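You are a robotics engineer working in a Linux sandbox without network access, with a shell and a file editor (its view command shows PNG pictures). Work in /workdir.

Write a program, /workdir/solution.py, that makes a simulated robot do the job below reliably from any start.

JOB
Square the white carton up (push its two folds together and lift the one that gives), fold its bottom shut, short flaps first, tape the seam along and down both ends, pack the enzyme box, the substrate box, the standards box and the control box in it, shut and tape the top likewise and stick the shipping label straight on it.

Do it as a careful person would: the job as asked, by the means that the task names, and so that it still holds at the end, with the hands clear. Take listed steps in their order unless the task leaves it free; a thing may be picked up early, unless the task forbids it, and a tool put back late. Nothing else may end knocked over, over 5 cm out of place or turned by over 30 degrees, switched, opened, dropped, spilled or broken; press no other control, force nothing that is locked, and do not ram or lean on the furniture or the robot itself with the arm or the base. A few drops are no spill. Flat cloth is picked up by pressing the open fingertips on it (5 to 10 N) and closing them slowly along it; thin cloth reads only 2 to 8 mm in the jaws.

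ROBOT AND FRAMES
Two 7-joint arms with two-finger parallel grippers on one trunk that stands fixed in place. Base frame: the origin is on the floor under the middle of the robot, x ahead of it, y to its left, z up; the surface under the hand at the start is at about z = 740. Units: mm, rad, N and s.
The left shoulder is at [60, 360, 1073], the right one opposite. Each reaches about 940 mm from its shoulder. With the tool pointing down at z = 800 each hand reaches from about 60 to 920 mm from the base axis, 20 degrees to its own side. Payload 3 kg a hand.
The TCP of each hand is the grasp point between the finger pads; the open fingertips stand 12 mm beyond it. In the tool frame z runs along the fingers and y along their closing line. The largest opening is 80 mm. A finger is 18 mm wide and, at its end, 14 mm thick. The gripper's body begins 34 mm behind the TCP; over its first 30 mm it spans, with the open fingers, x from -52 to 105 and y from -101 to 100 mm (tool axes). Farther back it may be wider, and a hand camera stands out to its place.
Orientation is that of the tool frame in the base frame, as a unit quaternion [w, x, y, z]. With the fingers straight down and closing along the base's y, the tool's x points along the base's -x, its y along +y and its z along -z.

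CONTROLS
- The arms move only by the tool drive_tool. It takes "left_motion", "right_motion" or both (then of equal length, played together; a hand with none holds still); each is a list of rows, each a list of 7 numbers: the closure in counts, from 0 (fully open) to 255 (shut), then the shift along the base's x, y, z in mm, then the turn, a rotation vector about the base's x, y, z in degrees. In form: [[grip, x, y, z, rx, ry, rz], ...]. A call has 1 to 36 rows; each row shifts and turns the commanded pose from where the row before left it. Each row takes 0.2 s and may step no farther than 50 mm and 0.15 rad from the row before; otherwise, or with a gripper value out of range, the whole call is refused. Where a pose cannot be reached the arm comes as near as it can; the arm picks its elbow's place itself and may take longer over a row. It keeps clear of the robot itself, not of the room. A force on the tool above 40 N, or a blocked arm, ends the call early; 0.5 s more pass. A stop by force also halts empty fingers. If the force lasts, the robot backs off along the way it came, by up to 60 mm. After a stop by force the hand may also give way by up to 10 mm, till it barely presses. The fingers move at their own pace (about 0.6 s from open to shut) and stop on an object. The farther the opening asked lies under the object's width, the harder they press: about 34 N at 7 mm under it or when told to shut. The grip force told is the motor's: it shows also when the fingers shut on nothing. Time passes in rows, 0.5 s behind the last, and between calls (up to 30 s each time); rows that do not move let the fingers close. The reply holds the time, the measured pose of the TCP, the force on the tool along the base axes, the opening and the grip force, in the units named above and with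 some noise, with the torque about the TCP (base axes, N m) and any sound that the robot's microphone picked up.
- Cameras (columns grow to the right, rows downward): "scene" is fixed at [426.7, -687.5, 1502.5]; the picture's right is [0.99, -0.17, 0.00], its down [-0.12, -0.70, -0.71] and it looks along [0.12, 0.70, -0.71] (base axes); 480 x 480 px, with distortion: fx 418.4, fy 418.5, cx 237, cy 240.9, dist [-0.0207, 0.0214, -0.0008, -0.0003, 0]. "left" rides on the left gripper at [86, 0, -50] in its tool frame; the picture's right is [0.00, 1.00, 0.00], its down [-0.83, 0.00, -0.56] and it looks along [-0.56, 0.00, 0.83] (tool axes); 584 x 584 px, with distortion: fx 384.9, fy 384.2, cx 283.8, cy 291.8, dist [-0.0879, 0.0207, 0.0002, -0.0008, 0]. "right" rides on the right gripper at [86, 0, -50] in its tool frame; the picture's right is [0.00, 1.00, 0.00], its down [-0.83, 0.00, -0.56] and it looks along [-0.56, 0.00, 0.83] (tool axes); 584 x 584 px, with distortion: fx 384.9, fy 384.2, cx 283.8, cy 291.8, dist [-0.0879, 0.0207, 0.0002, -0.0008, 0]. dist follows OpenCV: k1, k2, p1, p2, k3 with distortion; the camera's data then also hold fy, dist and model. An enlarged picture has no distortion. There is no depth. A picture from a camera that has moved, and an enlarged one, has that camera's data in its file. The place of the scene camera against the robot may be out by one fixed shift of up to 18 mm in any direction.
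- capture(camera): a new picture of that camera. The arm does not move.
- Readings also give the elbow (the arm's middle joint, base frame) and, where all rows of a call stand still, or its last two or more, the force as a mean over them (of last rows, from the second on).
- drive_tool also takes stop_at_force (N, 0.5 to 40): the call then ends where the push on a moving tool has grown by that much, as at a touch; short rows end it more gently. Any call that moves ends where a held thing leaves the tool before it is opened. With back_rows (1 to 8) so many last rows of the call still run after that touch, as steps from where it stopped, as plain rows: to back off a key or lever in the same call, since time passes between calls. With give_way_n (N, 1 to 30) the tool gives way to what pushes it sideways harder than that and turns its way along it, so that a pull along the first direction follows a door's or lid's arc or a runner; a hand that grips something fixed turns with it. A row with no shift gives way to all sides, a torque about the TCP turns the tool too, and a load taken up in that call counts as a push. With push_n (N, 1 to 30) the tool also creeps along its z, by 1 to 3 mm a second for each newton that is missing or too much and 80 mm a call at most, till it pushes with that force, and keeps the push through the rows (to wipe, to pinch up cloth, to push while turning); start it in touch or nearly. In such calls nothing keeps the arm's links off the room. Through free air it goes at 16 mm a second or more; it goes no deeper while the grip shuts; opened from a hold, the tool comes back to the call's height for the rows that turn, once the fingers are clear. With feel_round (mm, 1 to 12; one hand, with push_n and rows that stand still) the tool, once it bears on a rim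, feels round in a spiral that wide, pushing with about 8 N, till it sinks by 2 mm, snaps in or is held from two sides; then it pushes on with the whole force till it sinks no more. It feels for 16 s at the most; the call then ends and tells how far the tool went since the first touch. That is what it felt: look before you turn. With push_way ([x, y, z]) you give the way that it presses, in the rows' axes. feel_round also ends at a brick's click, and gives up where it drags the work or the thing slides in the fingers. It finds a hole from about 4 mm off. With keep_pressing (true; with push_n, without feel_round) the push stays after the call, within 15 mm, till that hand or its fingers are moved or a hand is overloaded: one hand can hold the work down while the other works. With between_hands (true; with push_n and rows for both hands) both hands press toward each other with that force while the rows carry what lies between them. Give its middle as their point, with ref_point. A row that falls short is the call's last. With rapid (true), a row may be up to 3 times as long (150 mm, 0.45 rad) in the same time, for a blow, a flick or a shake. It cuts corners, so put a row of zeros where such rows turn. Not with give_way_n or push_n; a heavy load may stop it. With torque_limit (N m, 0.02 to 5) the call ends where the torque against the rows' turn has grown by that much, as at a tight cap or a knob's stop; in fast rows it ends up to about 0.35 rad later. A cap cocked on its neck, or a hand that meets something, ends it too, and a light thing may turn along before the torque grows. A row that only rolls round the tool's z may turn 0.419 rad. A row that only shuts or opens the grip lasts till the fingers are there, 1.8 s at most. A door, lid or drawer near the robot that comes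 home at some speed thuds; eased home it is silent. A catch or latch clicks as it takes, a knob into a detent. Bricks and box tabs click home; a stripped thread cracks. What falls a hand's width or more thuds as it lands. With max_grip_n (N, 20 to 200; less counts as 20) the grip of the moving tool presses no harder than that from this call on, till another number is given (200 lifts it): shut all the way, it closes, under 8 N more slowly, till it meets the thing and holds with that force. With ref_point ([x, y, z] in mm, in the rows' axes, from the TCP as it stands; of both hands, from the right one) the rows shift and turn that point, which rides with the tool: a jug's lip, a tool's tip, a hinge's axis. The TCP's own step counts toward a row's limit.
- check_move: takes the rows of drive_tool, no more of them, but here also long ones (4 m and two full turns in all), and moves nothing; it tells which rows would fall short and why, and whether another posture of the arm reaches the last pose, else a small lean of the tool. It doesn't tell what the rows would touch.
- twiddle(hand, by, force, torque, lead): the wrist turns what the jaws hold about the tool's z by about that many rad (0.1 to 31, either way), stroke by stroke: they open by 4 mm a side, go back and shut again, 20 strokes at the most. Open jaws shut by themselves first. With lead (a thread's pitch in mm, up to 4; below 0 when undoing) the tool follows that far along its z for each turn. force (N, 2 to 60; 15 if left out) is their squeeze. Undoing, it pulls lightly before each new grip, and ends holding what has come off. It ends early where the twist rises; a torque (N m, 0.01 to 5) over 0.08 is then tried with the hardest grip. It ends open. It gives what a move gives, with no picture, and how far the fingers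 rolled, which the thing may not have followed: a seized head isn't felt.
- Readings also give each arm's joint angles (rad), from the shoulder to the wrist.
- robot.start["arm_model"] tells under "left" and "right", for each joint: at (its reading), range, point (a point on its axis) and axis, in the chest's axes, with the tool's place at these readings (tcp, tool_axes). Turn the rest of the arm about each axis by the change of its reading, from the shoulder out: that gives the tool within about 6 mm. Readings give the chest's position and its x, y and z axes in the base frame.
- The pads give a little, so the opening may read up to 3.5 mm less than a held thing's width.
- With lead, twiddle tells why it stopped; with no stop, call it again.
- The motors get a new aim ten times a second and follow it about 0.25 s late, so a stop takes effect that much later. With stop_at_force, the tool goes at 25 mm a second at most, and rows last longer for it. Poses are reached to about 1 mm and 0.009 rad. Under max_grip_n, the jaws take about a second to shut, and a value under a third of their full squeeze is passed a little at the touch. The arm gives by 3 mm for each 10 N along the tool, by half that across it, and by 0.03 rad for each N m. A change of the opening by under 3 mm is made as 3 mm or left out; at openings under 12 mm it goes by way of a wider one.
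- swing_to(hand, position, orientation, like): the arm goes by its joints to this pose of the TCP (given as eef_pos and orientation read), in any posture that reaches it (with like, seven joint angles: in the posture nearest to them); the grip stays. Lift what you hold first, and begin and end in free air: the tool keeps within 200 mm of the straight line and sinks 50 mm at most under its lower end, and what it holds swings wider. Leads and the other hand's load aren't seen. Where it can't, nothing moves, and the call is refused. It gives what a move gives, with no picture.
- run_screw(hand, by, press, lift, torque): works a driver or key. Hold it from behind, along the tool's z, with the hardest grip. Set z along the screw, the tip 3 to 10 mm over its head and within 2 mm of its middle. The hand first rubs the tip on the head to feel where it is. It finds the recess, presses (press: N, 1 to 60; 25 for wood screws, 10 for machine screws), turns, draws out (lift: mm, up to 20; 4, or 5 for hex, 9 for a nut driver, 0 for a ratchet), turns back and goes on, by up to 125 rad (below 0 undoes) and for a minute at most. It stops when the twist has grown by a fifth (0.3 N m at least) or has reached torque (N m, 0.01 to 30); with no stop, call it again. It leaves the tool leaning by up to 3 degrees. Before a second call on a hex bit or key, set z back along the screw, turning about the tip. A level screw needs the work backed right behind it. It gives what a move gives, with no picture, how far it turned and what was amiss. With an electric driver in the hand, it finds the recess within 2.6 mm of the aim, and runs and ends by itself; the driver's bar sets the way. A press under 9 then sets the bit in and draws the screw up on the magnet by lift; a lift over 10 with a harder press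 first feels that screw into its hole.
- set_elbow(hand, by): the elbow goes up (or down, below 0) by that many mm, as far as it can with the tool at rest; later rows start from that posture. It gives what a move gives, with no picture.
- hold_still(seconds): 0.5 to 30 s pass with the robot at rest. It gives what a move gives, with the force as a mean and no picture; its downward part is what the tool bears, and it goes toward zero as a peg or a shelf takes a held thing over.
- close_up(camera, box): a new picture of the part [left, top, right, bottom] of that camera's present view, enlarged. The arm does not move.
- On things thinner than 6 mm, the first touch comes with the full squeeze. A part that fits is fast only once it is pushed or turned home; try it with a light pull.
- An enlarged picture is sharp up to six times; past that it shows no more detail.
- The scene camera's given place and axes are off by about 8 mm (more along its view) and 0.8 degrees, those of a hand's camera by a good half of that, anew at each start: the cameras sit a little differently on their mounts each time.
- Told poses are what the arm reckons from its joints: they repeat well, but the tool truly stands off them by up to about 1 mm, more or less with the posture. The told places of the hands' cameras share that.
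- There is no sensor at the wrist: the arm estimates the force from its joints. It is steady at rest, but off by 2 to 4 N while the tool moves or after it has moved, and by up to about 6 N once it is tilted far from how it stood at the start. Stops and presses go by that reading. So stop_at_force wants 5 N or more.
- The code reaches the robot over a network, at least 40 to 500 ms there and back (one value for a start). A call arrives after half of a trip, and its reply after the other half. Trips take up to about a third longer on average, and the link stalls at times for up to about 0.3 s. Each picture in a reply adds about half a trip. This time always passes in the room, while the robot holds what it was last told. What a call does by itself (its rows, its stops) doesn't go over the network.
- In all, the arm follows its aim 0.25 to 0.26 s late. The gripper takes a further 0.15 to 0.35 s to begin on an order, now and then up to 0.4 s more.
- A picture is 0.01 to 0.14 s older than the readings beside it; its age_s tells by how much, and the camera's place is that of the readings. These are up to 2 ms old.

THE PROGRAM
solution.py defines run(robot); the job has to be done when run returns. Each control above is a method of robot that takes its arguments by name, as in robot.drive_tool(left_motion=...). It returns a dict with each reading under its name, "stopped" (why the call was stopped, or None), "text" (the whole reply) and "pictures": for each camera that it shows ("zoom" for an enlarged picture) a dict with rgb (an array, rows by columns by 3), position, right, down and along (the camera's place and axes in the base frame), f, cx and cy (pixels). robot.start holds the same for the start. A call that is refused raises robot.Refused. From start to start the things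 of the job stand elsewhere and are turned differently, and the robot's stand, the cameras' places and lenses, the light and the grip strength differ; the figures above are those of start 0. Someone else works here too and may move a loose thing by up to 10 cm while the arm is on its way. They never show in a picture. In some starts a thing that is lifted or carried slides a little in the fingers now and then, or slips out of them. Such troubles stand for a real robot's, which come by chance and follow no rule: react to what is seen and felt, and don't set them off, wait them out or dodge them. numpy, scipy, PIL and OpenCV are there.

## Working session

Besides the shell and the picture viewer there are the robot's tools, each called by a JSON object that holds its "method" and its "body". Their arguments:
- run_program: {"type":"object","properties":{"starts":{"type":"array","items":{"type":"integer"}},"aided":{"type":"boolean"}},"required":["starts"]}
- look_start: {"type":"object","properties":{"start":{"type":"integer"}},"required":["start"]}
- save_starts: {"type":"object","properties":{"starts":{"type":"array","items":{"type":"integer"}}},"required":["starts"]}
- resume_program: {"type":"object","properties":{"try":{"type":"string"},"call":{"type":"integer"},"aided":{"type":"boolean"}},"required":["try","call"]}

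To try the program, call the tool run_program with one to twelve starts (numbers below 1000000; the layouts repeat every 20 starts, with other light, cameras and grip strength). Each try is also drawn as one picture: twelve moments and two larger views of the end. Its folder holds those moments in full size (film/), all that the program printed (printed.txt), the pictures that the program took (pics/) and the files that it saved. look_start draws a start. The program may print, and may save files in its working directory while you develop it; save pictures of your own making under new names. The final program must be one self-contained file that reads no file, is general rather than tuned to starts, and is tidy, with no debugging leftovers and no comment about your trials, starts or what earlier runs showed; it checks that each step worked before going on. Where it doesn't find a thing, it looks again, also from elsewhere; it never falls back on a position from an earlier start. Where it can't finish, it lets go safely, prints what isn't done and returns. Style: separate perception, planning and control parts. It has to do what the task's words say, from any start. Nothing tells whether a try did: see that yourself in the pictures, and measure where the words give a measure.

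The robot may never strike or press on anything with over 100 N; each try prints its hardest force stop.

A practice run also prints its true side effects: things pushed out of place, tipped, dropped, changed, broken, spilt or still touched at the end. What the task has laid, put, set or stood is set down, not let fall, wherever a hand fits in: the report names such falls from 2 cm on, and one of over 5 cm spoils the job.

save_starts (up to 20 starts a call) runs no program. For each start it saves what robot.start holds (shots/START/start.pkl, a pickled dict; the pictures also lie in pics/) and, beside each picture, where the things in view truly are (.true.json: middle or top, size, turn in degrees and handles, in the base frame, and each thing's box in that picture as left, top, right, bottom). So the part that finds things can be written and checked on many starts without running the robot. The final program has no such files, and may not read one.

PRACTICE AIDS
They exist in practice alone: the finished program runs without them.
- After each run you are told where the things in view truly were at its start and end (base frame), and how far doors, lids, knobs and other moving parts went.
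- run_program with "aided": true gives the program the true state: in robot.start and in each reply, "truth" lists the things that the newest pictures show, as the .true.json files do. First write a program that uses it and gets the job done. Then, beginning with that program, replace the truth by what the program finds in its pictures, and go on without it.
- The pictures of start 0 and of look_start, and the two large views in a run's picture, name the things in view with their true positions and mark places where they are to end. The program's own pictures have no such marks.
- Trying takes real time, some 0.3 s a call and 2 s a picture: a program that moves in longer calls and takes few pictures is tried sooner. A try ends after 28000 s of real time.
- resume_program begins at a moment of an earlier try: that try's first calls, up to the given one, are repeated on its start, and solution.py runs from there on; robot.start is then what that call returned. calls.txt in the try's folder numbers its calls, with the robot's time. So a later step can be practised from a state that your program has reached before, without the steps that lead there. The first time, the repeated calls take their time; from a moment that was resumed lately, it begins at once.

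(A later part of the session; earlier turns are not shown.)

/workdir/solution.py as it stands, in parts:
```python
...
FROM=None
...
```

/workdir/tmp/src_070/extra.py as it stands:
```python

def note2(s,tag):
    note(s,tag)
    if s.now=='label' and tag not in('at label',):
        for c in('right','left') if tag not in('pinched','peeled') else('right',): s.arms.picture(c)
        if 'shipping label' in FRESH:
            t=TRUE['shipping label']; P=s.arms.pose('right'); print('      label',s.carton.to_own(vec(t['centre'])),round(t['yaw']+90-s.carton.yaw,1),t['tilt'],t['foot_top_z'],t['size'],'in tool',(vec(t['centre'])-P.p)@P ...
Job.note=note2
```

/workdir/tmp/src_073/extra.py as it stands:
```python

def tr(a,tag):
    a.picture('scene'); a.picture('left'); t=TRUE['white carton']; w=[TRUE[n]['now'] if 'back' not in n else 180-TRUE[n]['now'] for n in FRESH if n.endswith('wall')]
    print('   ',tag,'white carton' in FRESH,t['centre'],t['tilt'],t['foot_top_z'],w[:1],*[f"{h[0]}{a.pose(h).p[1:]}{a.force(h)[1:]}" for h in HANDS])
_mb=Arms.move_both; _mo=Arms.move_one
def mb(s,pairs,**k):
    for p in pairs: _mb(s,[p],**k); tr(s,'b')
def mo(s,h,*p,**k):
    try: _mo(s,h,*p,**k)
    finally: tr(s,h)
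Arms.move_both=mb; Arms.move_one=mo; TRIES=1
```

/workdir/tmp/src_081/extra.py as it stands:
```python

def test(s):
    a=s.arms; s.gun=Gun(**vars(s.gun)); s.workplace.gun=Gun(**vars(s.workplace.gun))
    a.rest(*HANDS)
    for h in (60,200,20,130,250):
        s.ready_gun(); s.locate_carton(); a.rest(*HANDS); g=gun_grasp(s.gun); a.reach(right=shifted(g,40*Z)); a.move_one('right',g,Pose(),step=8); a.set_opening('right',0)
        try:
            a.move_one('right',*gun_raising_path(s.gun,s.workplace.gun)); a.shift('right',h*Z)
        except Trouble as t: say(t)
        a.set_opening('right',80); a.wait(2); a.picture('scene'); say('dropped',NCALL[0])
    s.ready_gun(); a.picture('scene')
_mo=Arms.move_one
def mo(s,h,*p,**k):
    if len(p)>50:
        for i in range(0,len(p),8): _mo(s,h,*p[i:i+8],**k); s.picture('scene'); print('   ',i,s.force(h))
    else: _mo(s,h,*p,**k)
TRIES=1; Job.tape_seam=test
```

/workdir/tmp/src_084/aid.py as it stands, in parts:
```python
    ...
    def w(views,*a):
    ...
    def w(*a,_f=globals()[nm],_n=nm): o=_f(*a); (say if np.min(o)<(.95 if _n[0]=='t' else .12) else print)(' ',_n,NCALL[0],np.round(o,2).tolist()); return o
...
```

```bash
cd /workdir && cat > q <<'EOF'
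#!/bin/bash
# ./q RUN FROM TO : log lines between two call numbers, right hand only (H=l for left)
awk -v a=$2 -v b=$3 '{n=($1~/^[0-9]+$/)?$1:(($2~/^[0-9]+$/)?$2:$3)} n+0>=a && n+0<=b' runs/$1/log.txt | grep -v "^AGAIN\| swing" | if [ "$H" = l ]; then sed -e 's/ r\[[^]]*\]w[0-9.]*q[-0-9.,]* / /'; elif [ "$H" = b ]; then cat; else sed -e 's/l\[[^]]*\]w[0-9.]*q[-0-9.,]* //'; fi | sed -e 's/stopped in //' -e 's/: the [^[]*/ /' | cut -c1-170
EOF
chmod +x q; ./q 086_start54 540 625; echo; ./q 086_start55 505 619; echo; ./q 086_start46 188 226; cat v; ls runs/086_start54/pics | tail -30 | tr '\n' ' '
```

```text
  STOP 540 row 9 (right hand) [591. 263. 911.] [ 514. -207.  942.]
  540 laid r[0 1 2]w0.0q-0.6,0.6,0.5,2.1,1.0,1.6,0.3 
  541  r[0 1 2]w59.7q-0.6,0.6,0.5,2.1,1.0,1.6,0.3 
  550 carton  520.8 73.5 -4.2 102.8 86.6 91.7 71.7 90.3 2.1  s0.56  
  tape_cover 553 [1.0, 1.0, 1.0]
  560 gun  463.7 -146.4 -65.0 plate  s0.00 {'plate': (0.66), 'hub': (0.2), 'roll': (0.25), 'tape': (0.07), 'roller': (0.23)} {'yaw': -4.0}
  off 560 tape2 find_gun {'yaw': -4.0}
  562 gun  461.4 -148.2 -61.1 plate  s0.00 {'plate': (0.82)} 
  STOP 570 row 23 (right hand) [ 480.  431. 1079.] [ 559. -195.  806.]
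  570  r[0 0 4]w49.7q0.0,0.4,0.3,2.3,-0.3,0.4,-1.1 
  578 carton  520.9 73.4 -4.2 102.8 86.6 91.7 71.7 90.3 2.3  s0.55  
  tape_cover 581 [1.0, 1.0, 1.0]
  587 gun  522.0 -152.9 -62.6 plate  s0.00 {'plate': (0.83)} 
  589 gun  521.7 -152.6 -62.4 plate  s0.00 {'plate': (0.82)} 
  STOP 597 row 5 (right hand) [ 479.  432. 1079.] [ 552. -183.  807.]
  597  r[-1  0  3]w49.7q-0.2,0.5,0.5,2.3,-0.5,0.5,-0.3 
  605 carton  521.0 73.3 -4.3 102.8 86.6 91.7 71.7 90.3 2.3  s0.55  
  tape_cover 608 [1.0, 1.0, 1.0]
  615 gun  523.5 -151.8 -62.8 plate  s0.00 {'plate': (0.82)} 
  STOP 624 row 3 (right hand) [ 480.  432. 1079.] [ 549. -180.  806.]
  624  r[0 1 2]w49.7q0.1,0.4,0.2,2.3,-0.2,0.4,-0.5 

  STOP 505 row 22 (right hand) [445.  76. 861.] [ 464. -301.  936.]
  505  r[-2  2  2]w0.0q-0.5,0.4,0.2,2.2,0.8,1.7,0.2 
  514 carton  517.5 72.2 -2.9 102.8 47.9 51.8 71.5 90.2 0.8  s0.64  
  520 gun  462.6 -260.3 -39.9 plate  s0.00 {'plate': (0.84)} 
  522 gun  463.2 -259.9 -39.8 plate  s0.00 {'plate': (0.86)} 
  STOP 530 row 5 (right hand) [ 479.  431. 1076.] [ 502. -278.  806.]
  530  r[-2  0  3]w50.0q-0.3,0.3,0.4,2.5,-0.4,0.3,-0.7 
  538 carton  517.3 72.4 -3.0 102.8 47.8 51.8 71.5 90.2 0.8  s0.64  
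  545 gun  464.5 -261.5 -38.2 plate  s0.00 {'plate': (0.86)} 
  STOP 553 row 4 (right hand) [ 479.  433. 1079.] [ 501. -277.  806.]
  553  r[-2  1  1]w50.0q0.1,0.3,0.1,2.6,-0.1,0.3,-1.0 
  561 carton  517.4 72.2 -2.9 102.8 47.6 51.7 71.5 90.2 0.9  s0.65  
  567 gun  466.4 -263.2 -36.9 plate  s0.00 {'plate': (0.86)} 
  STOP 575 row 7 (right hand) [ 479.  434. 1079.] [ 510. -280.  807.]
  575  r[0 0 0]w50.0q-0.1,0.3,0.2,2.5,-0.2,0.3,-1.0 
  583 carton  517.3 72.4 -3.0 102.8 47.9 51.9 71.5 90.2 0.8  s0.64  
  589 gun  467.6 -265.0 -35.6 plate  s0.00 {'plate': (0.86)} 
  603 gun  497.1 -306.3 -16.8 plate  s0.00 {'plate': (0.84)} 
  605 touching r[-2 -2  0]w80.0q-0.1,-0.1,0.2,2.4,-0.1,1.3,0.1 
  608 held -4.5 r[-2 -1  0]w80.0q-0.1,-0.1,0.2,2.4,-0.1,1.3,0.1 
  610 carton  518.5 70.5 -2.9 102.8 90.0 90.0 71.5 90.2 0.8  s0.60  
  614 gun  497.1 -306.0 -16.9 plate  s0.00 {'plate': (0.85)} 
  618 gripped r[-3 -1  5]w23.2q-0.2,0.4,0.3,2.5,-0.1,0.7,0.5 
  STOP 619 row 7 (right hand) [444.  76. 860.] [ 458. -291.  841.]
  619  r[-1 -2  1]w0.0q-0.5,0.3,0.5,2.4,0.3,1.0,0.2 

  STOP 188 row 31 (right hand) [426.  74. 944.] [ 493. -155.  963.]
  188  r[ 4 -1  1]w0.0q0.0,0.5,-0.1,2.4,1.6,1.9,0.3 
  197 carton  499.2 74.8 0.3 187.0 54.9 54.3 89.5 89.9 -2.5  s0.63  
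  203 gun  394.1 -83.7 -151.1 roll  s0.00 {'plate': (0.29), 'hub': (0.26), 'roll': (0.82), 'tape': (0.32), 'roller': (0.74)} 
  205 gun  394.1 -84.7 -150.3 roll  s0.00 {'plate': (0.28), 'hub': (0.27), 'roll': (0.85), 'tape': (0.29), 'roller': (0.52)} 
  STOP 207 row 4 (right hand) [ 480.  434. 1077.] [522. -46. 948.]
  207  r[-1  0  5]w70.6q0.1,0.2,0.5,2.2,-0.1,0.8,0.2 
  216 carton  499.1 73.6 0.4 187.0 54.6 54.2 89.5 89.9 -2.7  s0.62  
  222 gun  394.1 -84.7 -150.3 roll  s0.00 {'plate': (0.28), 'hub': (0.27), 'roll': (0.85), 'tape': (0.31), 'roller': (0.54)} 
  STOP 226 row 4 (right hand) [ 479.  431. 1079.] [523. -45. 947.]
  226  r[-3  1  6]w70.1q-0.1,0.2,0.7,2.2,-0.2,0.8,0.2 
#!/bin/bash
# v [cols size] : montage of the last run's pictures (regex filter in $F, run dir in $R)
cd /workdir/runs; d=${R:-$(ls -d * | sort -n | tail -1)}; cd $d*/pics
python3 /workdir/tmp/mont.py /workdir/tmp/m1.jpg ${1:-4} ${2:-400} $(ls *.png | grep -v ^000 | grep -E "${F:-.}" | sort -n | tail -${N:-24})
642_right.json 642_right.png 644_right.json 644_right.png 653_scene.json 653_scene.png 659_left.json 659_left.png 660_right.json 660_right.png 662_left.json 662_left.png 663_right.json 663_right.png 670_right.json 670_right.png 680_scene.json 680_scene.png 686_left.json 686_left.png 687_right.json 687_right.png 689_left.json 689_left.png 690_right.json 690_right.png 696_right.json 696_right.png 705_scene.json 705_scene.png 
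```

```bash
cd /workdir && python3 - <<'EOF'
import glob,cv2,numpy as np
ims=[]
for s,k in((54,(1,2,3)),(55,(1,2)),(46,(1,2)),(42,(0,))):
    fs=sorted([f for f in glob.glob(f'runs/086_start{s}/pics/*scene.png') if '/000' not in f],key=lambda f:int(f.split('/')[-1].split('_')[0]))
    for i in k:
        im=cv2.imread(fs[i])[100:400,130:430]; im=cv2.resize(im,(450,450),interpolation=cv2.INTER_CUBIC); cv2.putText(im,f"{s} {fs[i].split('/')[-1]}",(5,20),0,.6,(0,0,255),2); ims.append(im)
cv2.imwrite('tmp/m1.jpg',np.vstack([np.hstack(ims[:4]),np.hstack(ims[4:])]))
EOF
```

```text
(no output)
```

View /workdir/tmp/m1.jpg

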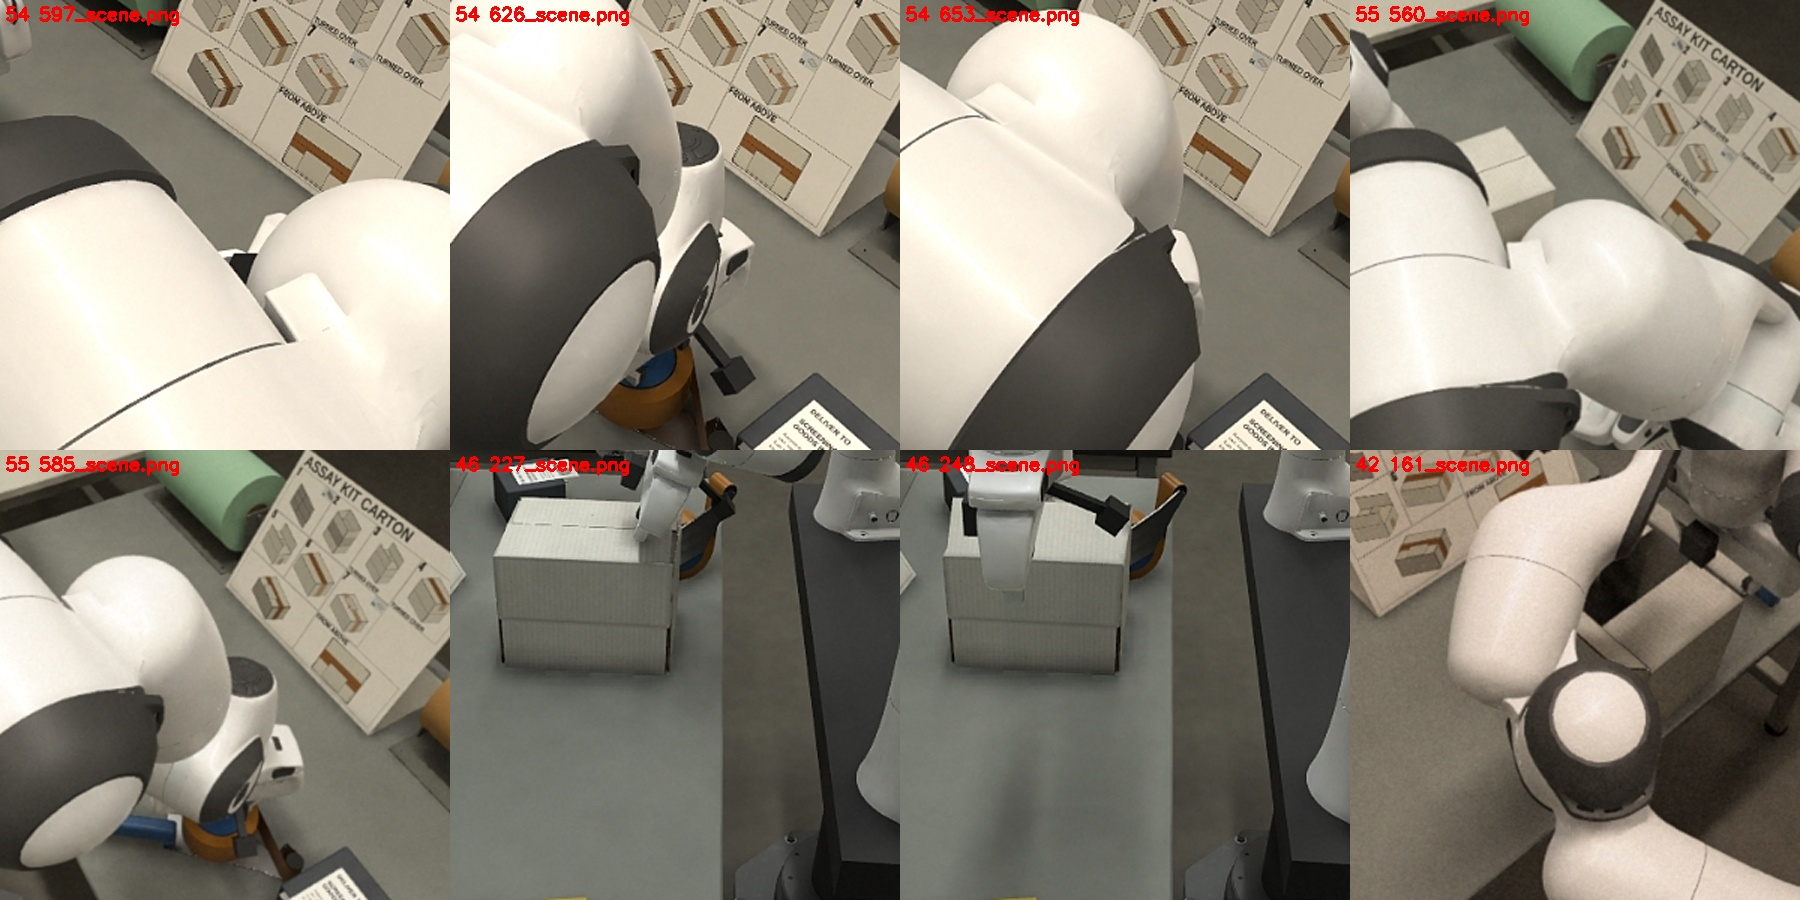

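```bash
cd /workdir && python3 - <<'EOF'
import glob,cv2,numpy as np
ims=[]
def num(f): return int(f.split('/')[-1].split('_')[0])
for s,ks in((54,(597,626)),(55,(560,)),(46,(227,))):
    fs=sorted(glob.glob(f'runs/086_start{s}/pics/*right.png'),key=num)
    for k in ks:
        f=[f for f in fs if num(f)<k][-1]
        im=cv2.resize(cv2.imread(f),(450,450),interpolation=cv2.INTER_AREA); cv2.putText(im,f"{s} {num(f)}",(5,20),0,.6,(0,0,255),2); ims.append(im)
cv2.imwrite('tmp/m1.jpg',np.hstack(ims))
EOF
H=b ./q 086_start42 115 150; grep "swing 12" runs/086_start42/log.txt; H=b ./q 086_start47 225 275; cat src/extra.py; sed -n 1,40p tmp/kin.py
```

```text
  116 carton  589.5 99.0 -0.2 187.0 -44.4 -42.1 1.0 0.6 1.8  s0.69  
short1 117 313.9
  121 ready l[-3  2  1]w80.2q0.1,1.0,0.7,0.6,-0.7,1.7,-1.1 r[-1  0  0]w80.2q2.1,0.4,-1.3,1.9,0.3,1.2,-0.8 
  124 short l[-10   2   1]w80.2q-0.4,1.4,1.4,1.3,-1.4,1.6,-0.7 r[ 4 -1  0]w80.2q1.8,0.7,-1.0,1.9,0.5,1.0,-1.0 
  short 126 left 202 [-0.4, 1.42, 1.81, 1.36, -1.56, 1.95, -0.62]
  short 126 right 201 [1.78, 0.53, -1.12, 1.72, 0.38, 1.28, -0.99]
  short 127 left 38 [-0.4, 1.4, 1.81, 1.34, -1.55, 1.96, -0.63]
  short 127 right 25 [1.78, 0.52, -1.12, 1.71, 0.37, 1.29, -0.98]
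  STOP 128 row 1 (left hand) [ 701.  106. 1042.] [ 477.   92. 1055.]
  short 128 left 251 [-0.4, 1.4, 1.81, 1.34, -1.55, 1.96, -0.63]
  short 128 right 283 [1.78, 0.52, -1.12, 1.71, 0.37, 1.29, -0.98]
  128  l[-3  3  1]w80.2q-0.4,1.4,1.8,1.3,-1.6,2.0,-0.6 r[-1 -1  0]w80.2q1.8,0.5,-1.1,1.7,0.4,1.3,-1.0 
  short 131 left 31 [-0.39, 1.39, 1.82, 1.33, -1.54, 1.97, -0.63]
  short 131 right 14 [1.78, 0.51, -1.12, 1.7, 0.36, 1.32, -0.98]
  138 carton  589.6 98.9 0.4 187.0 -44.5 -41.7 91.2 91.6 -0.1  s0.74  
  142 ready l[-4  1  1]w80.2q0.1,1.0,0.7,0.6,-0.7,1.7,-1.1 r[-2 -1  0]w80.2q2.1,0.4,-1.3,1.9,0.3,1.2,-0.8 
  145 short l[-8  3  1]w80.2q-0.4,1.3,1.4,1.3,-1.4,1.6,-0.7 r[3 0 0]w80.2q1.8,0.7,-1.0,1.9,0.5,1.0,-1.0 
  short 147 left 200 [-0.4, 1.42, 1.83, 1.34, -1.55, 1.96, -0.61]
  short 148 left 26 [-0.39, 1.4, 1.83, 1.32, -1.54, 1.97, -0.62]
  short 148 right 200 [1.79, 0.52, -1.14, 1.7, 0.37, 1.32, -1.0]
  STOP 149 row 1 (left hand) [ 701.  107. 1053.] [ 477.   91. 1068.]
  short 149 left 246 [-0.39, 1.39, 1.83, 1.32, -1.54, 1.97, -0.62]
  short 149 right 280 [1.79, 0.51, -1.13, 1.7, 0.37, 1.32, -1.0]
  149  l[-2  2  2]w80.2q-0.4,1.4,1.8,1.3,-1.5,2.0,-0.6 r[-1 -1 -2]w80.2q1.8,0.5,-1.1,1.7,0.4,1.3,-1.0 
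  swing 120 right [0.2, 0.2, 0.8, 1.9, -0.2, 1.3, -0.5]
  tape_cover 225 [1.0, 1.0, 1.0]
flip 226 558.9
  231 squeeze l[ 1 15 -1]w79.8q2.2,-0.5,-1.9,2.6,1.0,0.3,-2.3 r[  2 -15   0]w79.8q2.4,-0.8,-2.0,2.5,0.1,-0.0,-1.5 
  STOP 233 row 8 (right hand) [467. 163. 826.] [466. -43. 825.]
  233  l[0 4 0]w79.7q2.3,-0.7,-2.3,2.5,1.3,0.8,0.3 r[ 1 -4 -1]w79.9q2.3,-1.1,-2.0,2.4,1.2,0.3,0.4 
  245 carton  465.9 60.0 0.1 187.0 90.0 90.0 90.0 91.8 2.4  s0.66  {'y': -19.2, 'yaw': -173.0}
  off 245 flip find_carton {'y': -19.2, 'yaw': -173.0}
  250 squeeze l[ 3 12  0]w79.9q0.8,0.2,-0.5,2.5,1.5,0.8,-2.5 r[ -3 -13   1]w80.0q0.6,0.3,-0.1,2.4,1.6,0.7,-2.4 
  unseen 257 find_carton the carton isn't to be seen 0.41
  unseen 260 find_carton the carton isn't to be seen 0.38
  260  l[ 0 -2  0]w79.7q0.3,-0.5,0.1,2.2,-0.0,1.4,-0.8 r[ 0 -2  0]w79.9q0.4,-0.2,0.1,2.0,0.0,1.4,-1.4 
  270 carton  466.7 59.7 0.3 187.0 90.0 90.0 90.0 91.8 -1.7  s0.66  
  275 squeeze l[ 0 12  2]w79.9q0.9,0.2,-0.7,2.5,1.5,0.9,-2.5 r[  1 -11   0]w80.0q0.7,0.3,-0.1,2.4,1.6,0.7,-2.4 

def test(s):
    a=s.arms; a.aim['right']=opened(a.aim['right'],0); out=[]
    def snap(tag):
        out.append((tag,a.pose('right'),[a.picture(h) for h in HANDS])); s.note(tag); print(TRUE['blue tape gun'])
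    snap('free'); print(show(true_carton(s.carton)))
    s.carton=replace(s.carton,x=519.2,y=56.9,yaw=-.4); s.station=vec(142,-TAIL,0,0)
    s.roll((124, -TAIL), (118, -4), step=3); snap('up')
    s.roll((118, 17), step=3); snap('edge')
    pickle.dump(([(t,tuple(p),[dict(q) for q in v]) for t,p,v in out],s.mounts),open('held.pkl','wb'))
TRIES=1; Job.tape_seam=test
import sys,pickle; sys.path.insert(0,'/workdir/dev')
from lib0 import *
M=pickle.load(open('/workdir/shots/0/start.pkl','rb'))['arm_model']
LIM=np.array(M['left']['range'])
def rv(a,t):
    K=np.array([[0,-a[2],a[1]],[a[2],0,-a[0]],[-a[1],a[0],0]]); return np.eye(3)+np.sin(t)*K+(1-np.cos(t))*K@K
def fk(h,q):
    m=M[h]; R=np.eye(3); t=A(0,0,1073); P=[];Ax=[]
    for i in range(7):
        a=unit(m['axis'][i]); p=A(m['point'][i]); P.append(R@p+t); Ax.append(R@a); Q=rv(a,q[i]-m['at'][i]); t=t+R@(p-Q@p); R=R@Q
    return R@A(m['tcp'])+t,R@np.array(m['tool_axes']).T,np.array(P),np.array(Ax)
def margin(q): return np.minimum(q-LIM[:,0],LIM[:,1]-q)
def ik(h,p,R,q,it=30,ns=.02):
    q=np.array(q,float)
    for k in range(it):
        t,Q,P,Ax=fk(h,q); e=np.r_[(p-t)/300,Rot.from_matrix(R@Q.T).as_rotvec()]; J=np.vstack([np.cross(Ax,t-P).T/300,Ax.T])
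        Ji=J.T@np.linalg.inv(J@J.T+1e-3*np.eye(6)); g=np.exp(-(q-LIM[:,0])/.25)-np.exp(-(LIM[:,1]-q)/.25)-.03*q*A(0,0,1,0,0,0,0)
        d=Ji@e+(np.eye(7)-Ji@J)@g*ns*10*(k<it-3); d*=min(1,.3/max(abs(d).max(),1e-9)); q=np.clip(q+d,*LIM.T)
    t,Q,P,Ax=fk(h,q); return q,np.linalg.norm(p-t)+100*np.linalg.norm(Rot.from_matrix(R@Q.T).as_rotvec())
HOME={'left':A(0,-.2,0,2.4,0,.9,0),'right':A(0,-.2,0,2.4,0,.9,0)}
def track(h,W,q=None,show=True):
    q=HOME[h] if q is None else q; p0,R0,_,_=fk(h,q); worst=(9,0); emax=0
    for w in W:
        p,R=w[:2]; v=Rot.from_matrix(R@R0.T).as_rotvec(); n=int(max(np.linalg.norm(p-p0)/30,np.linalg.norm(v)/.1))+1
        for k in range(1,n+1):
            q,e=ik(h,p0+(p-p0)*k/n,Rot.from_rotvec(v*k/n).as_matrix()@R0,q,7); emax=max(emax,e); worst=min(worst,(margin(q).min(),margin(q).argmin()+1))
        p0,R0=p,R
        if show: print('  ',p,np.round(q,2).tolist(),round(e,1),'elbow',fk(h,q)[2][3])
    print(h,'worst margin %.2f j%d'%worst,'err %.1f'%emax); return q
import itertools,io,contextlib
sn=lambda a:np.sin(np.radians(a)); cs_=lambda a:np.cos(np.radians(a))
def parts(w): return [((-18,-101,-100),(18,101,-34)),((-52,-16,-80),(-28,16,-44)),((18,-13,-82),(111,13,-48)),((-42,-42,-250),(42,42,-107)),((-9,w/2,-34),(9,w/2+18,12)),((-9,-w/2-18,-34),(9,-w/2,12))]
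def boxpts(lo,hi,n=8):
    P=np.array(list(itertools.product(*[np.linspace(a,b,n) for a,b in zip(lo,hi)]))); return P[((P==lo)|(P==hi)).sum(1)>=1]
def hpts(p,R,w=0,k=6): return p+np.vstack([boxpts(*b) for b in parts(w)[:k]])@R.T
def dbox(P,lo,hi):
    d=np.maximum(A(lo)-P,P-A(hi)); return (np.linalg.norm(np.maximum(d,0),axis=1)+np.minimum(d.max(1),0)).min()
def hh(a,b):
    P=(hpts(*a)-b[0])@b[1]; return min(dbox(P,*x) for x in parts(b[2] if len(b)>2 else 0))
def trk(h,W,q=None):
```

View /workdir/tmp/m1.jpg

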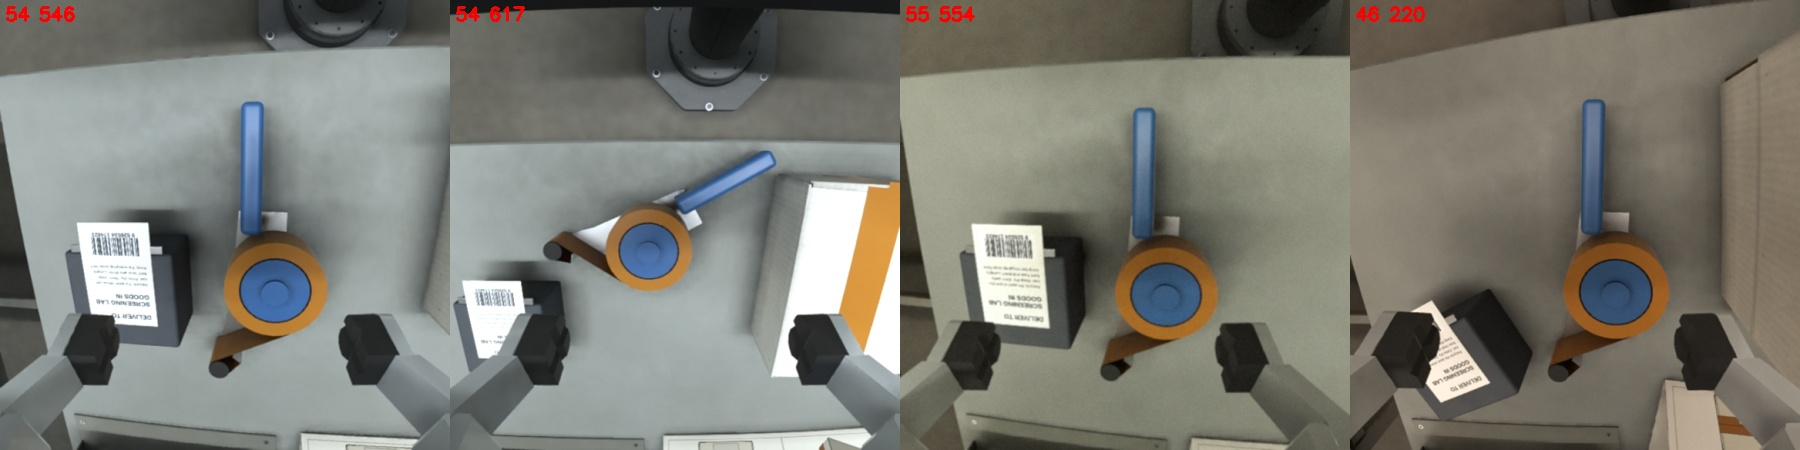

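```bash
cd /workdir
for d in runs/08[246]_*; do echo -n "${d#runs/}: "; grep -m1 squeeze $d/log.txt | sed -e 's/\[[^]]*\]w[0-9.]*//g' | awk '{printf "%s %s ", $3,$4}'; sed -n '/^flip/q;p' $d/log.txt | grep " carton " | tail -1 | awk '{print $3,$4}'; done; grep -h "^AGAIN" runs/08[246]_*/log.txt | grep -v "left the tool" | awk '{$3="";$5="";print}' | sort | uniq -c | sort -rn | head -20; cat tmp/src_081/extra.py
```

```text
082_start28: lq1.2,0.5,-1.0,2.3,1.6,1.1,-2.5 rq1.3,0.6,-0.9,2.2,1.7,1.1,-2.4 537.1 59.6
082_start29: lq1.1,0.5,-0.9,2.3,1.6,1.1,-2.5 rq2.6,-0.7,-2.1,2.3,0.7,0.2,-1.9 538.8 59.5
082_start30: 255 the
082_start31: lq0.8,0.4,-0.6,2.4,1.4,1.0,-2.5 rq0.5,0.4,0.0,2.2,1.4,0.7,-2.4 522.6 60.9
082_start32: lq1.1,0.5,-0.9,2.3,1.5,1.1,-2.5 rq2.6,-0.8,-2.1,2.3,0.5,0.2,-1.8 541.9 57.5
082_start33: lq0.9,0.3,-0.6,2.4,1.4,1.0,-2.5 rq0.3,0.4,0.2,2.2,1.4,0.6,-2.4 516.6 67.8
084_start30: lq1.1,0.4,-0.9,2.4,1.5,1.0,-2.5 rq2.5,-0.8,-2.0,2.4,0.3,0.1,-1.6 520.5 56.7
084_start31: lq1.0,0.4,-0.8,2.4,1.5,1.0,-2.5 rq2.5,-0.8,-2.0,2.4,0.2,0.1,-1.6 524.3 57.1
084_start34: lq0.6,0.3,-0.3,2.4,1.4,0.9,-2.5 rq0.3,0.4,0.2,2.2,1.4,0.6,-2.4 523.9 59.0
084_start35: lq1.2,0.5,-1.0,2.4,1.6,1.1,-2.5 rq2.4,-0.9,-2.0,2.4,0.0,0.1,-1.5 515.1 60.5
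084_start36: lq1.1,0.4,-0.8,2.4,1.5,1.0,-2.5 rq2.5,-0.8,-2.0,2.4,0.5,0.2,-1.8 520.6 46.4
084_start37: lq1.0,0.4,-0.8,2.3,1.5,1.0,-2.5 rq0.4,0.4,0.1,2.2,1.4,0.6,-2.3 536.0 59.3
086_start38: lq1.1,0.5,-0.9,2.3,1.5,1.1,-2.5 rq1.3,0.6,-0.9,2.2,1.7,1.1,-2.3 532.0 53.2
086_start39: lq1.1,0.4,-0.9,2.4,1.5,1.0,-2.5 rq2.5,-0.8,-2.0,2.4,0.6,0.1,-1.9 510.2 62.8
086_start42: 589.5 99.6
086_start43: lq1.0,0.4,-0.8,2.4,1.5,1.0,-2.5 rq2.5,-0.8,-2.0,2.4,0.3,0.1,-1.7 519.0 64.4
086_start46: 499.8 74.3
086_start47: lq2.2,-0.5,-1.9,2.6,1.0,0.3,-2.3 rq2.4,-0.8,-2.0,2.5,0.1,-0.0,-1.5 464.6 61.5
086_start50: lq0.9,0.4,-0.7,2.4,1.5,1.0,-2.5 rq0.4,0.4,0.1,2.2,1.4,0.6,-2.3 526.5 63.0
086_start53: lq1.0,0.4,-0.8,2.4,1.5,1.0,-2.5 rq2.6,-0.7,-2.1,2.3,0.8,0.2,-2.0 523.7 67.0
086_start54: lq1.0,0.4,-0.8,2.4,1.5,1.0,-2.5 rq2.6,-0.7,-2.1,2.3,0.7,0.2,-1.9 525.4 54.1
086_start55: lq1.2,0.5,-1.0,2.4,1.6,1.1,-2.5 rq2.5,-0.9,-2.0,2.4,0.2,0.2,-1.6 518.4 58.8
     12 AGAIN tape2  row  (right hand): force at 40 N
      8 AGAIN peel  the  isn't to be seen.
      6 AGAIN tape1  row  (right hand): force at 40 N
      5 AGAIN short1  row  (left hand): the arm was blocked (arm near the other arm)
      4 AGAIN tape1  the  isn't to be seen.
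      4 AGAIN tape1  row  (right hand): the force on the tool changed by as much as was asked
      3 AGAIN park  the  box isn't in the fingers.
      2 AGAIN tape1  the  doesn't cover the seam and both ends.
      2 AGAIN peel  row  (right hand): force at 40 N
      1 AGAIN turn  row  (right hand): force at 40 N
      1 AGAIN tape1  the  doesn't come in line with the seam.
      1 AGAIN standards  row  (left hand): the force on the tool changed by as much as was asked
      1 AGAIN park  row  (left hand): the force on the tool changed by as much as was asked
      1 AGAIN label  row  (left hand): force at 40 N
      1 AGAIN flip  the  isn't to be seen.
      1 AGAIN flip  row  (right hand): force at 40 N
      1 AGAIN control  the  box isn't in the fingers.
      1 AGAIN control  the  box isn't in the carton.

def test(s):
    a=s.arms; s.gun=Gun(**vars(s.gun)); s.workplace.gun=Gun(**vars(s.workplace.gun))
    a.rest(*HANDS)
    for h in (60,200,20,130,250):
        s.ready_gun(); s.locate_carton(); a.rest(*HANDS); g=gun_grasp(s.gun); a.reach(right=shifted(g,40*Z)); a.move_one('right',g,Pose(),step=8); a.set_opening('right',0)
        try:
            a.move_one('right',*gun_raising_path(s.gun,s.workplace.gun)); a.shift('right',h*Z)
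        except Trouble as t: say(t)
        a.set_opening('right',80); a.wait(2); a.picture('scene'); say('dropped',NCALL[0])
    s.ready_gun(); a.picture('scene')
_mo=Arms.move_one
def mo(s,h,*p,**k):
    if len(p)>50:
        for i in range(0,len(p),8): _mo(s,h,*p[i:i+8],**k); s.picture('scene'); print('   ',i,s.force(h))
    else: _mo(s,h,*p,**k)
TRIES=1; Job.tape_seam=test
```

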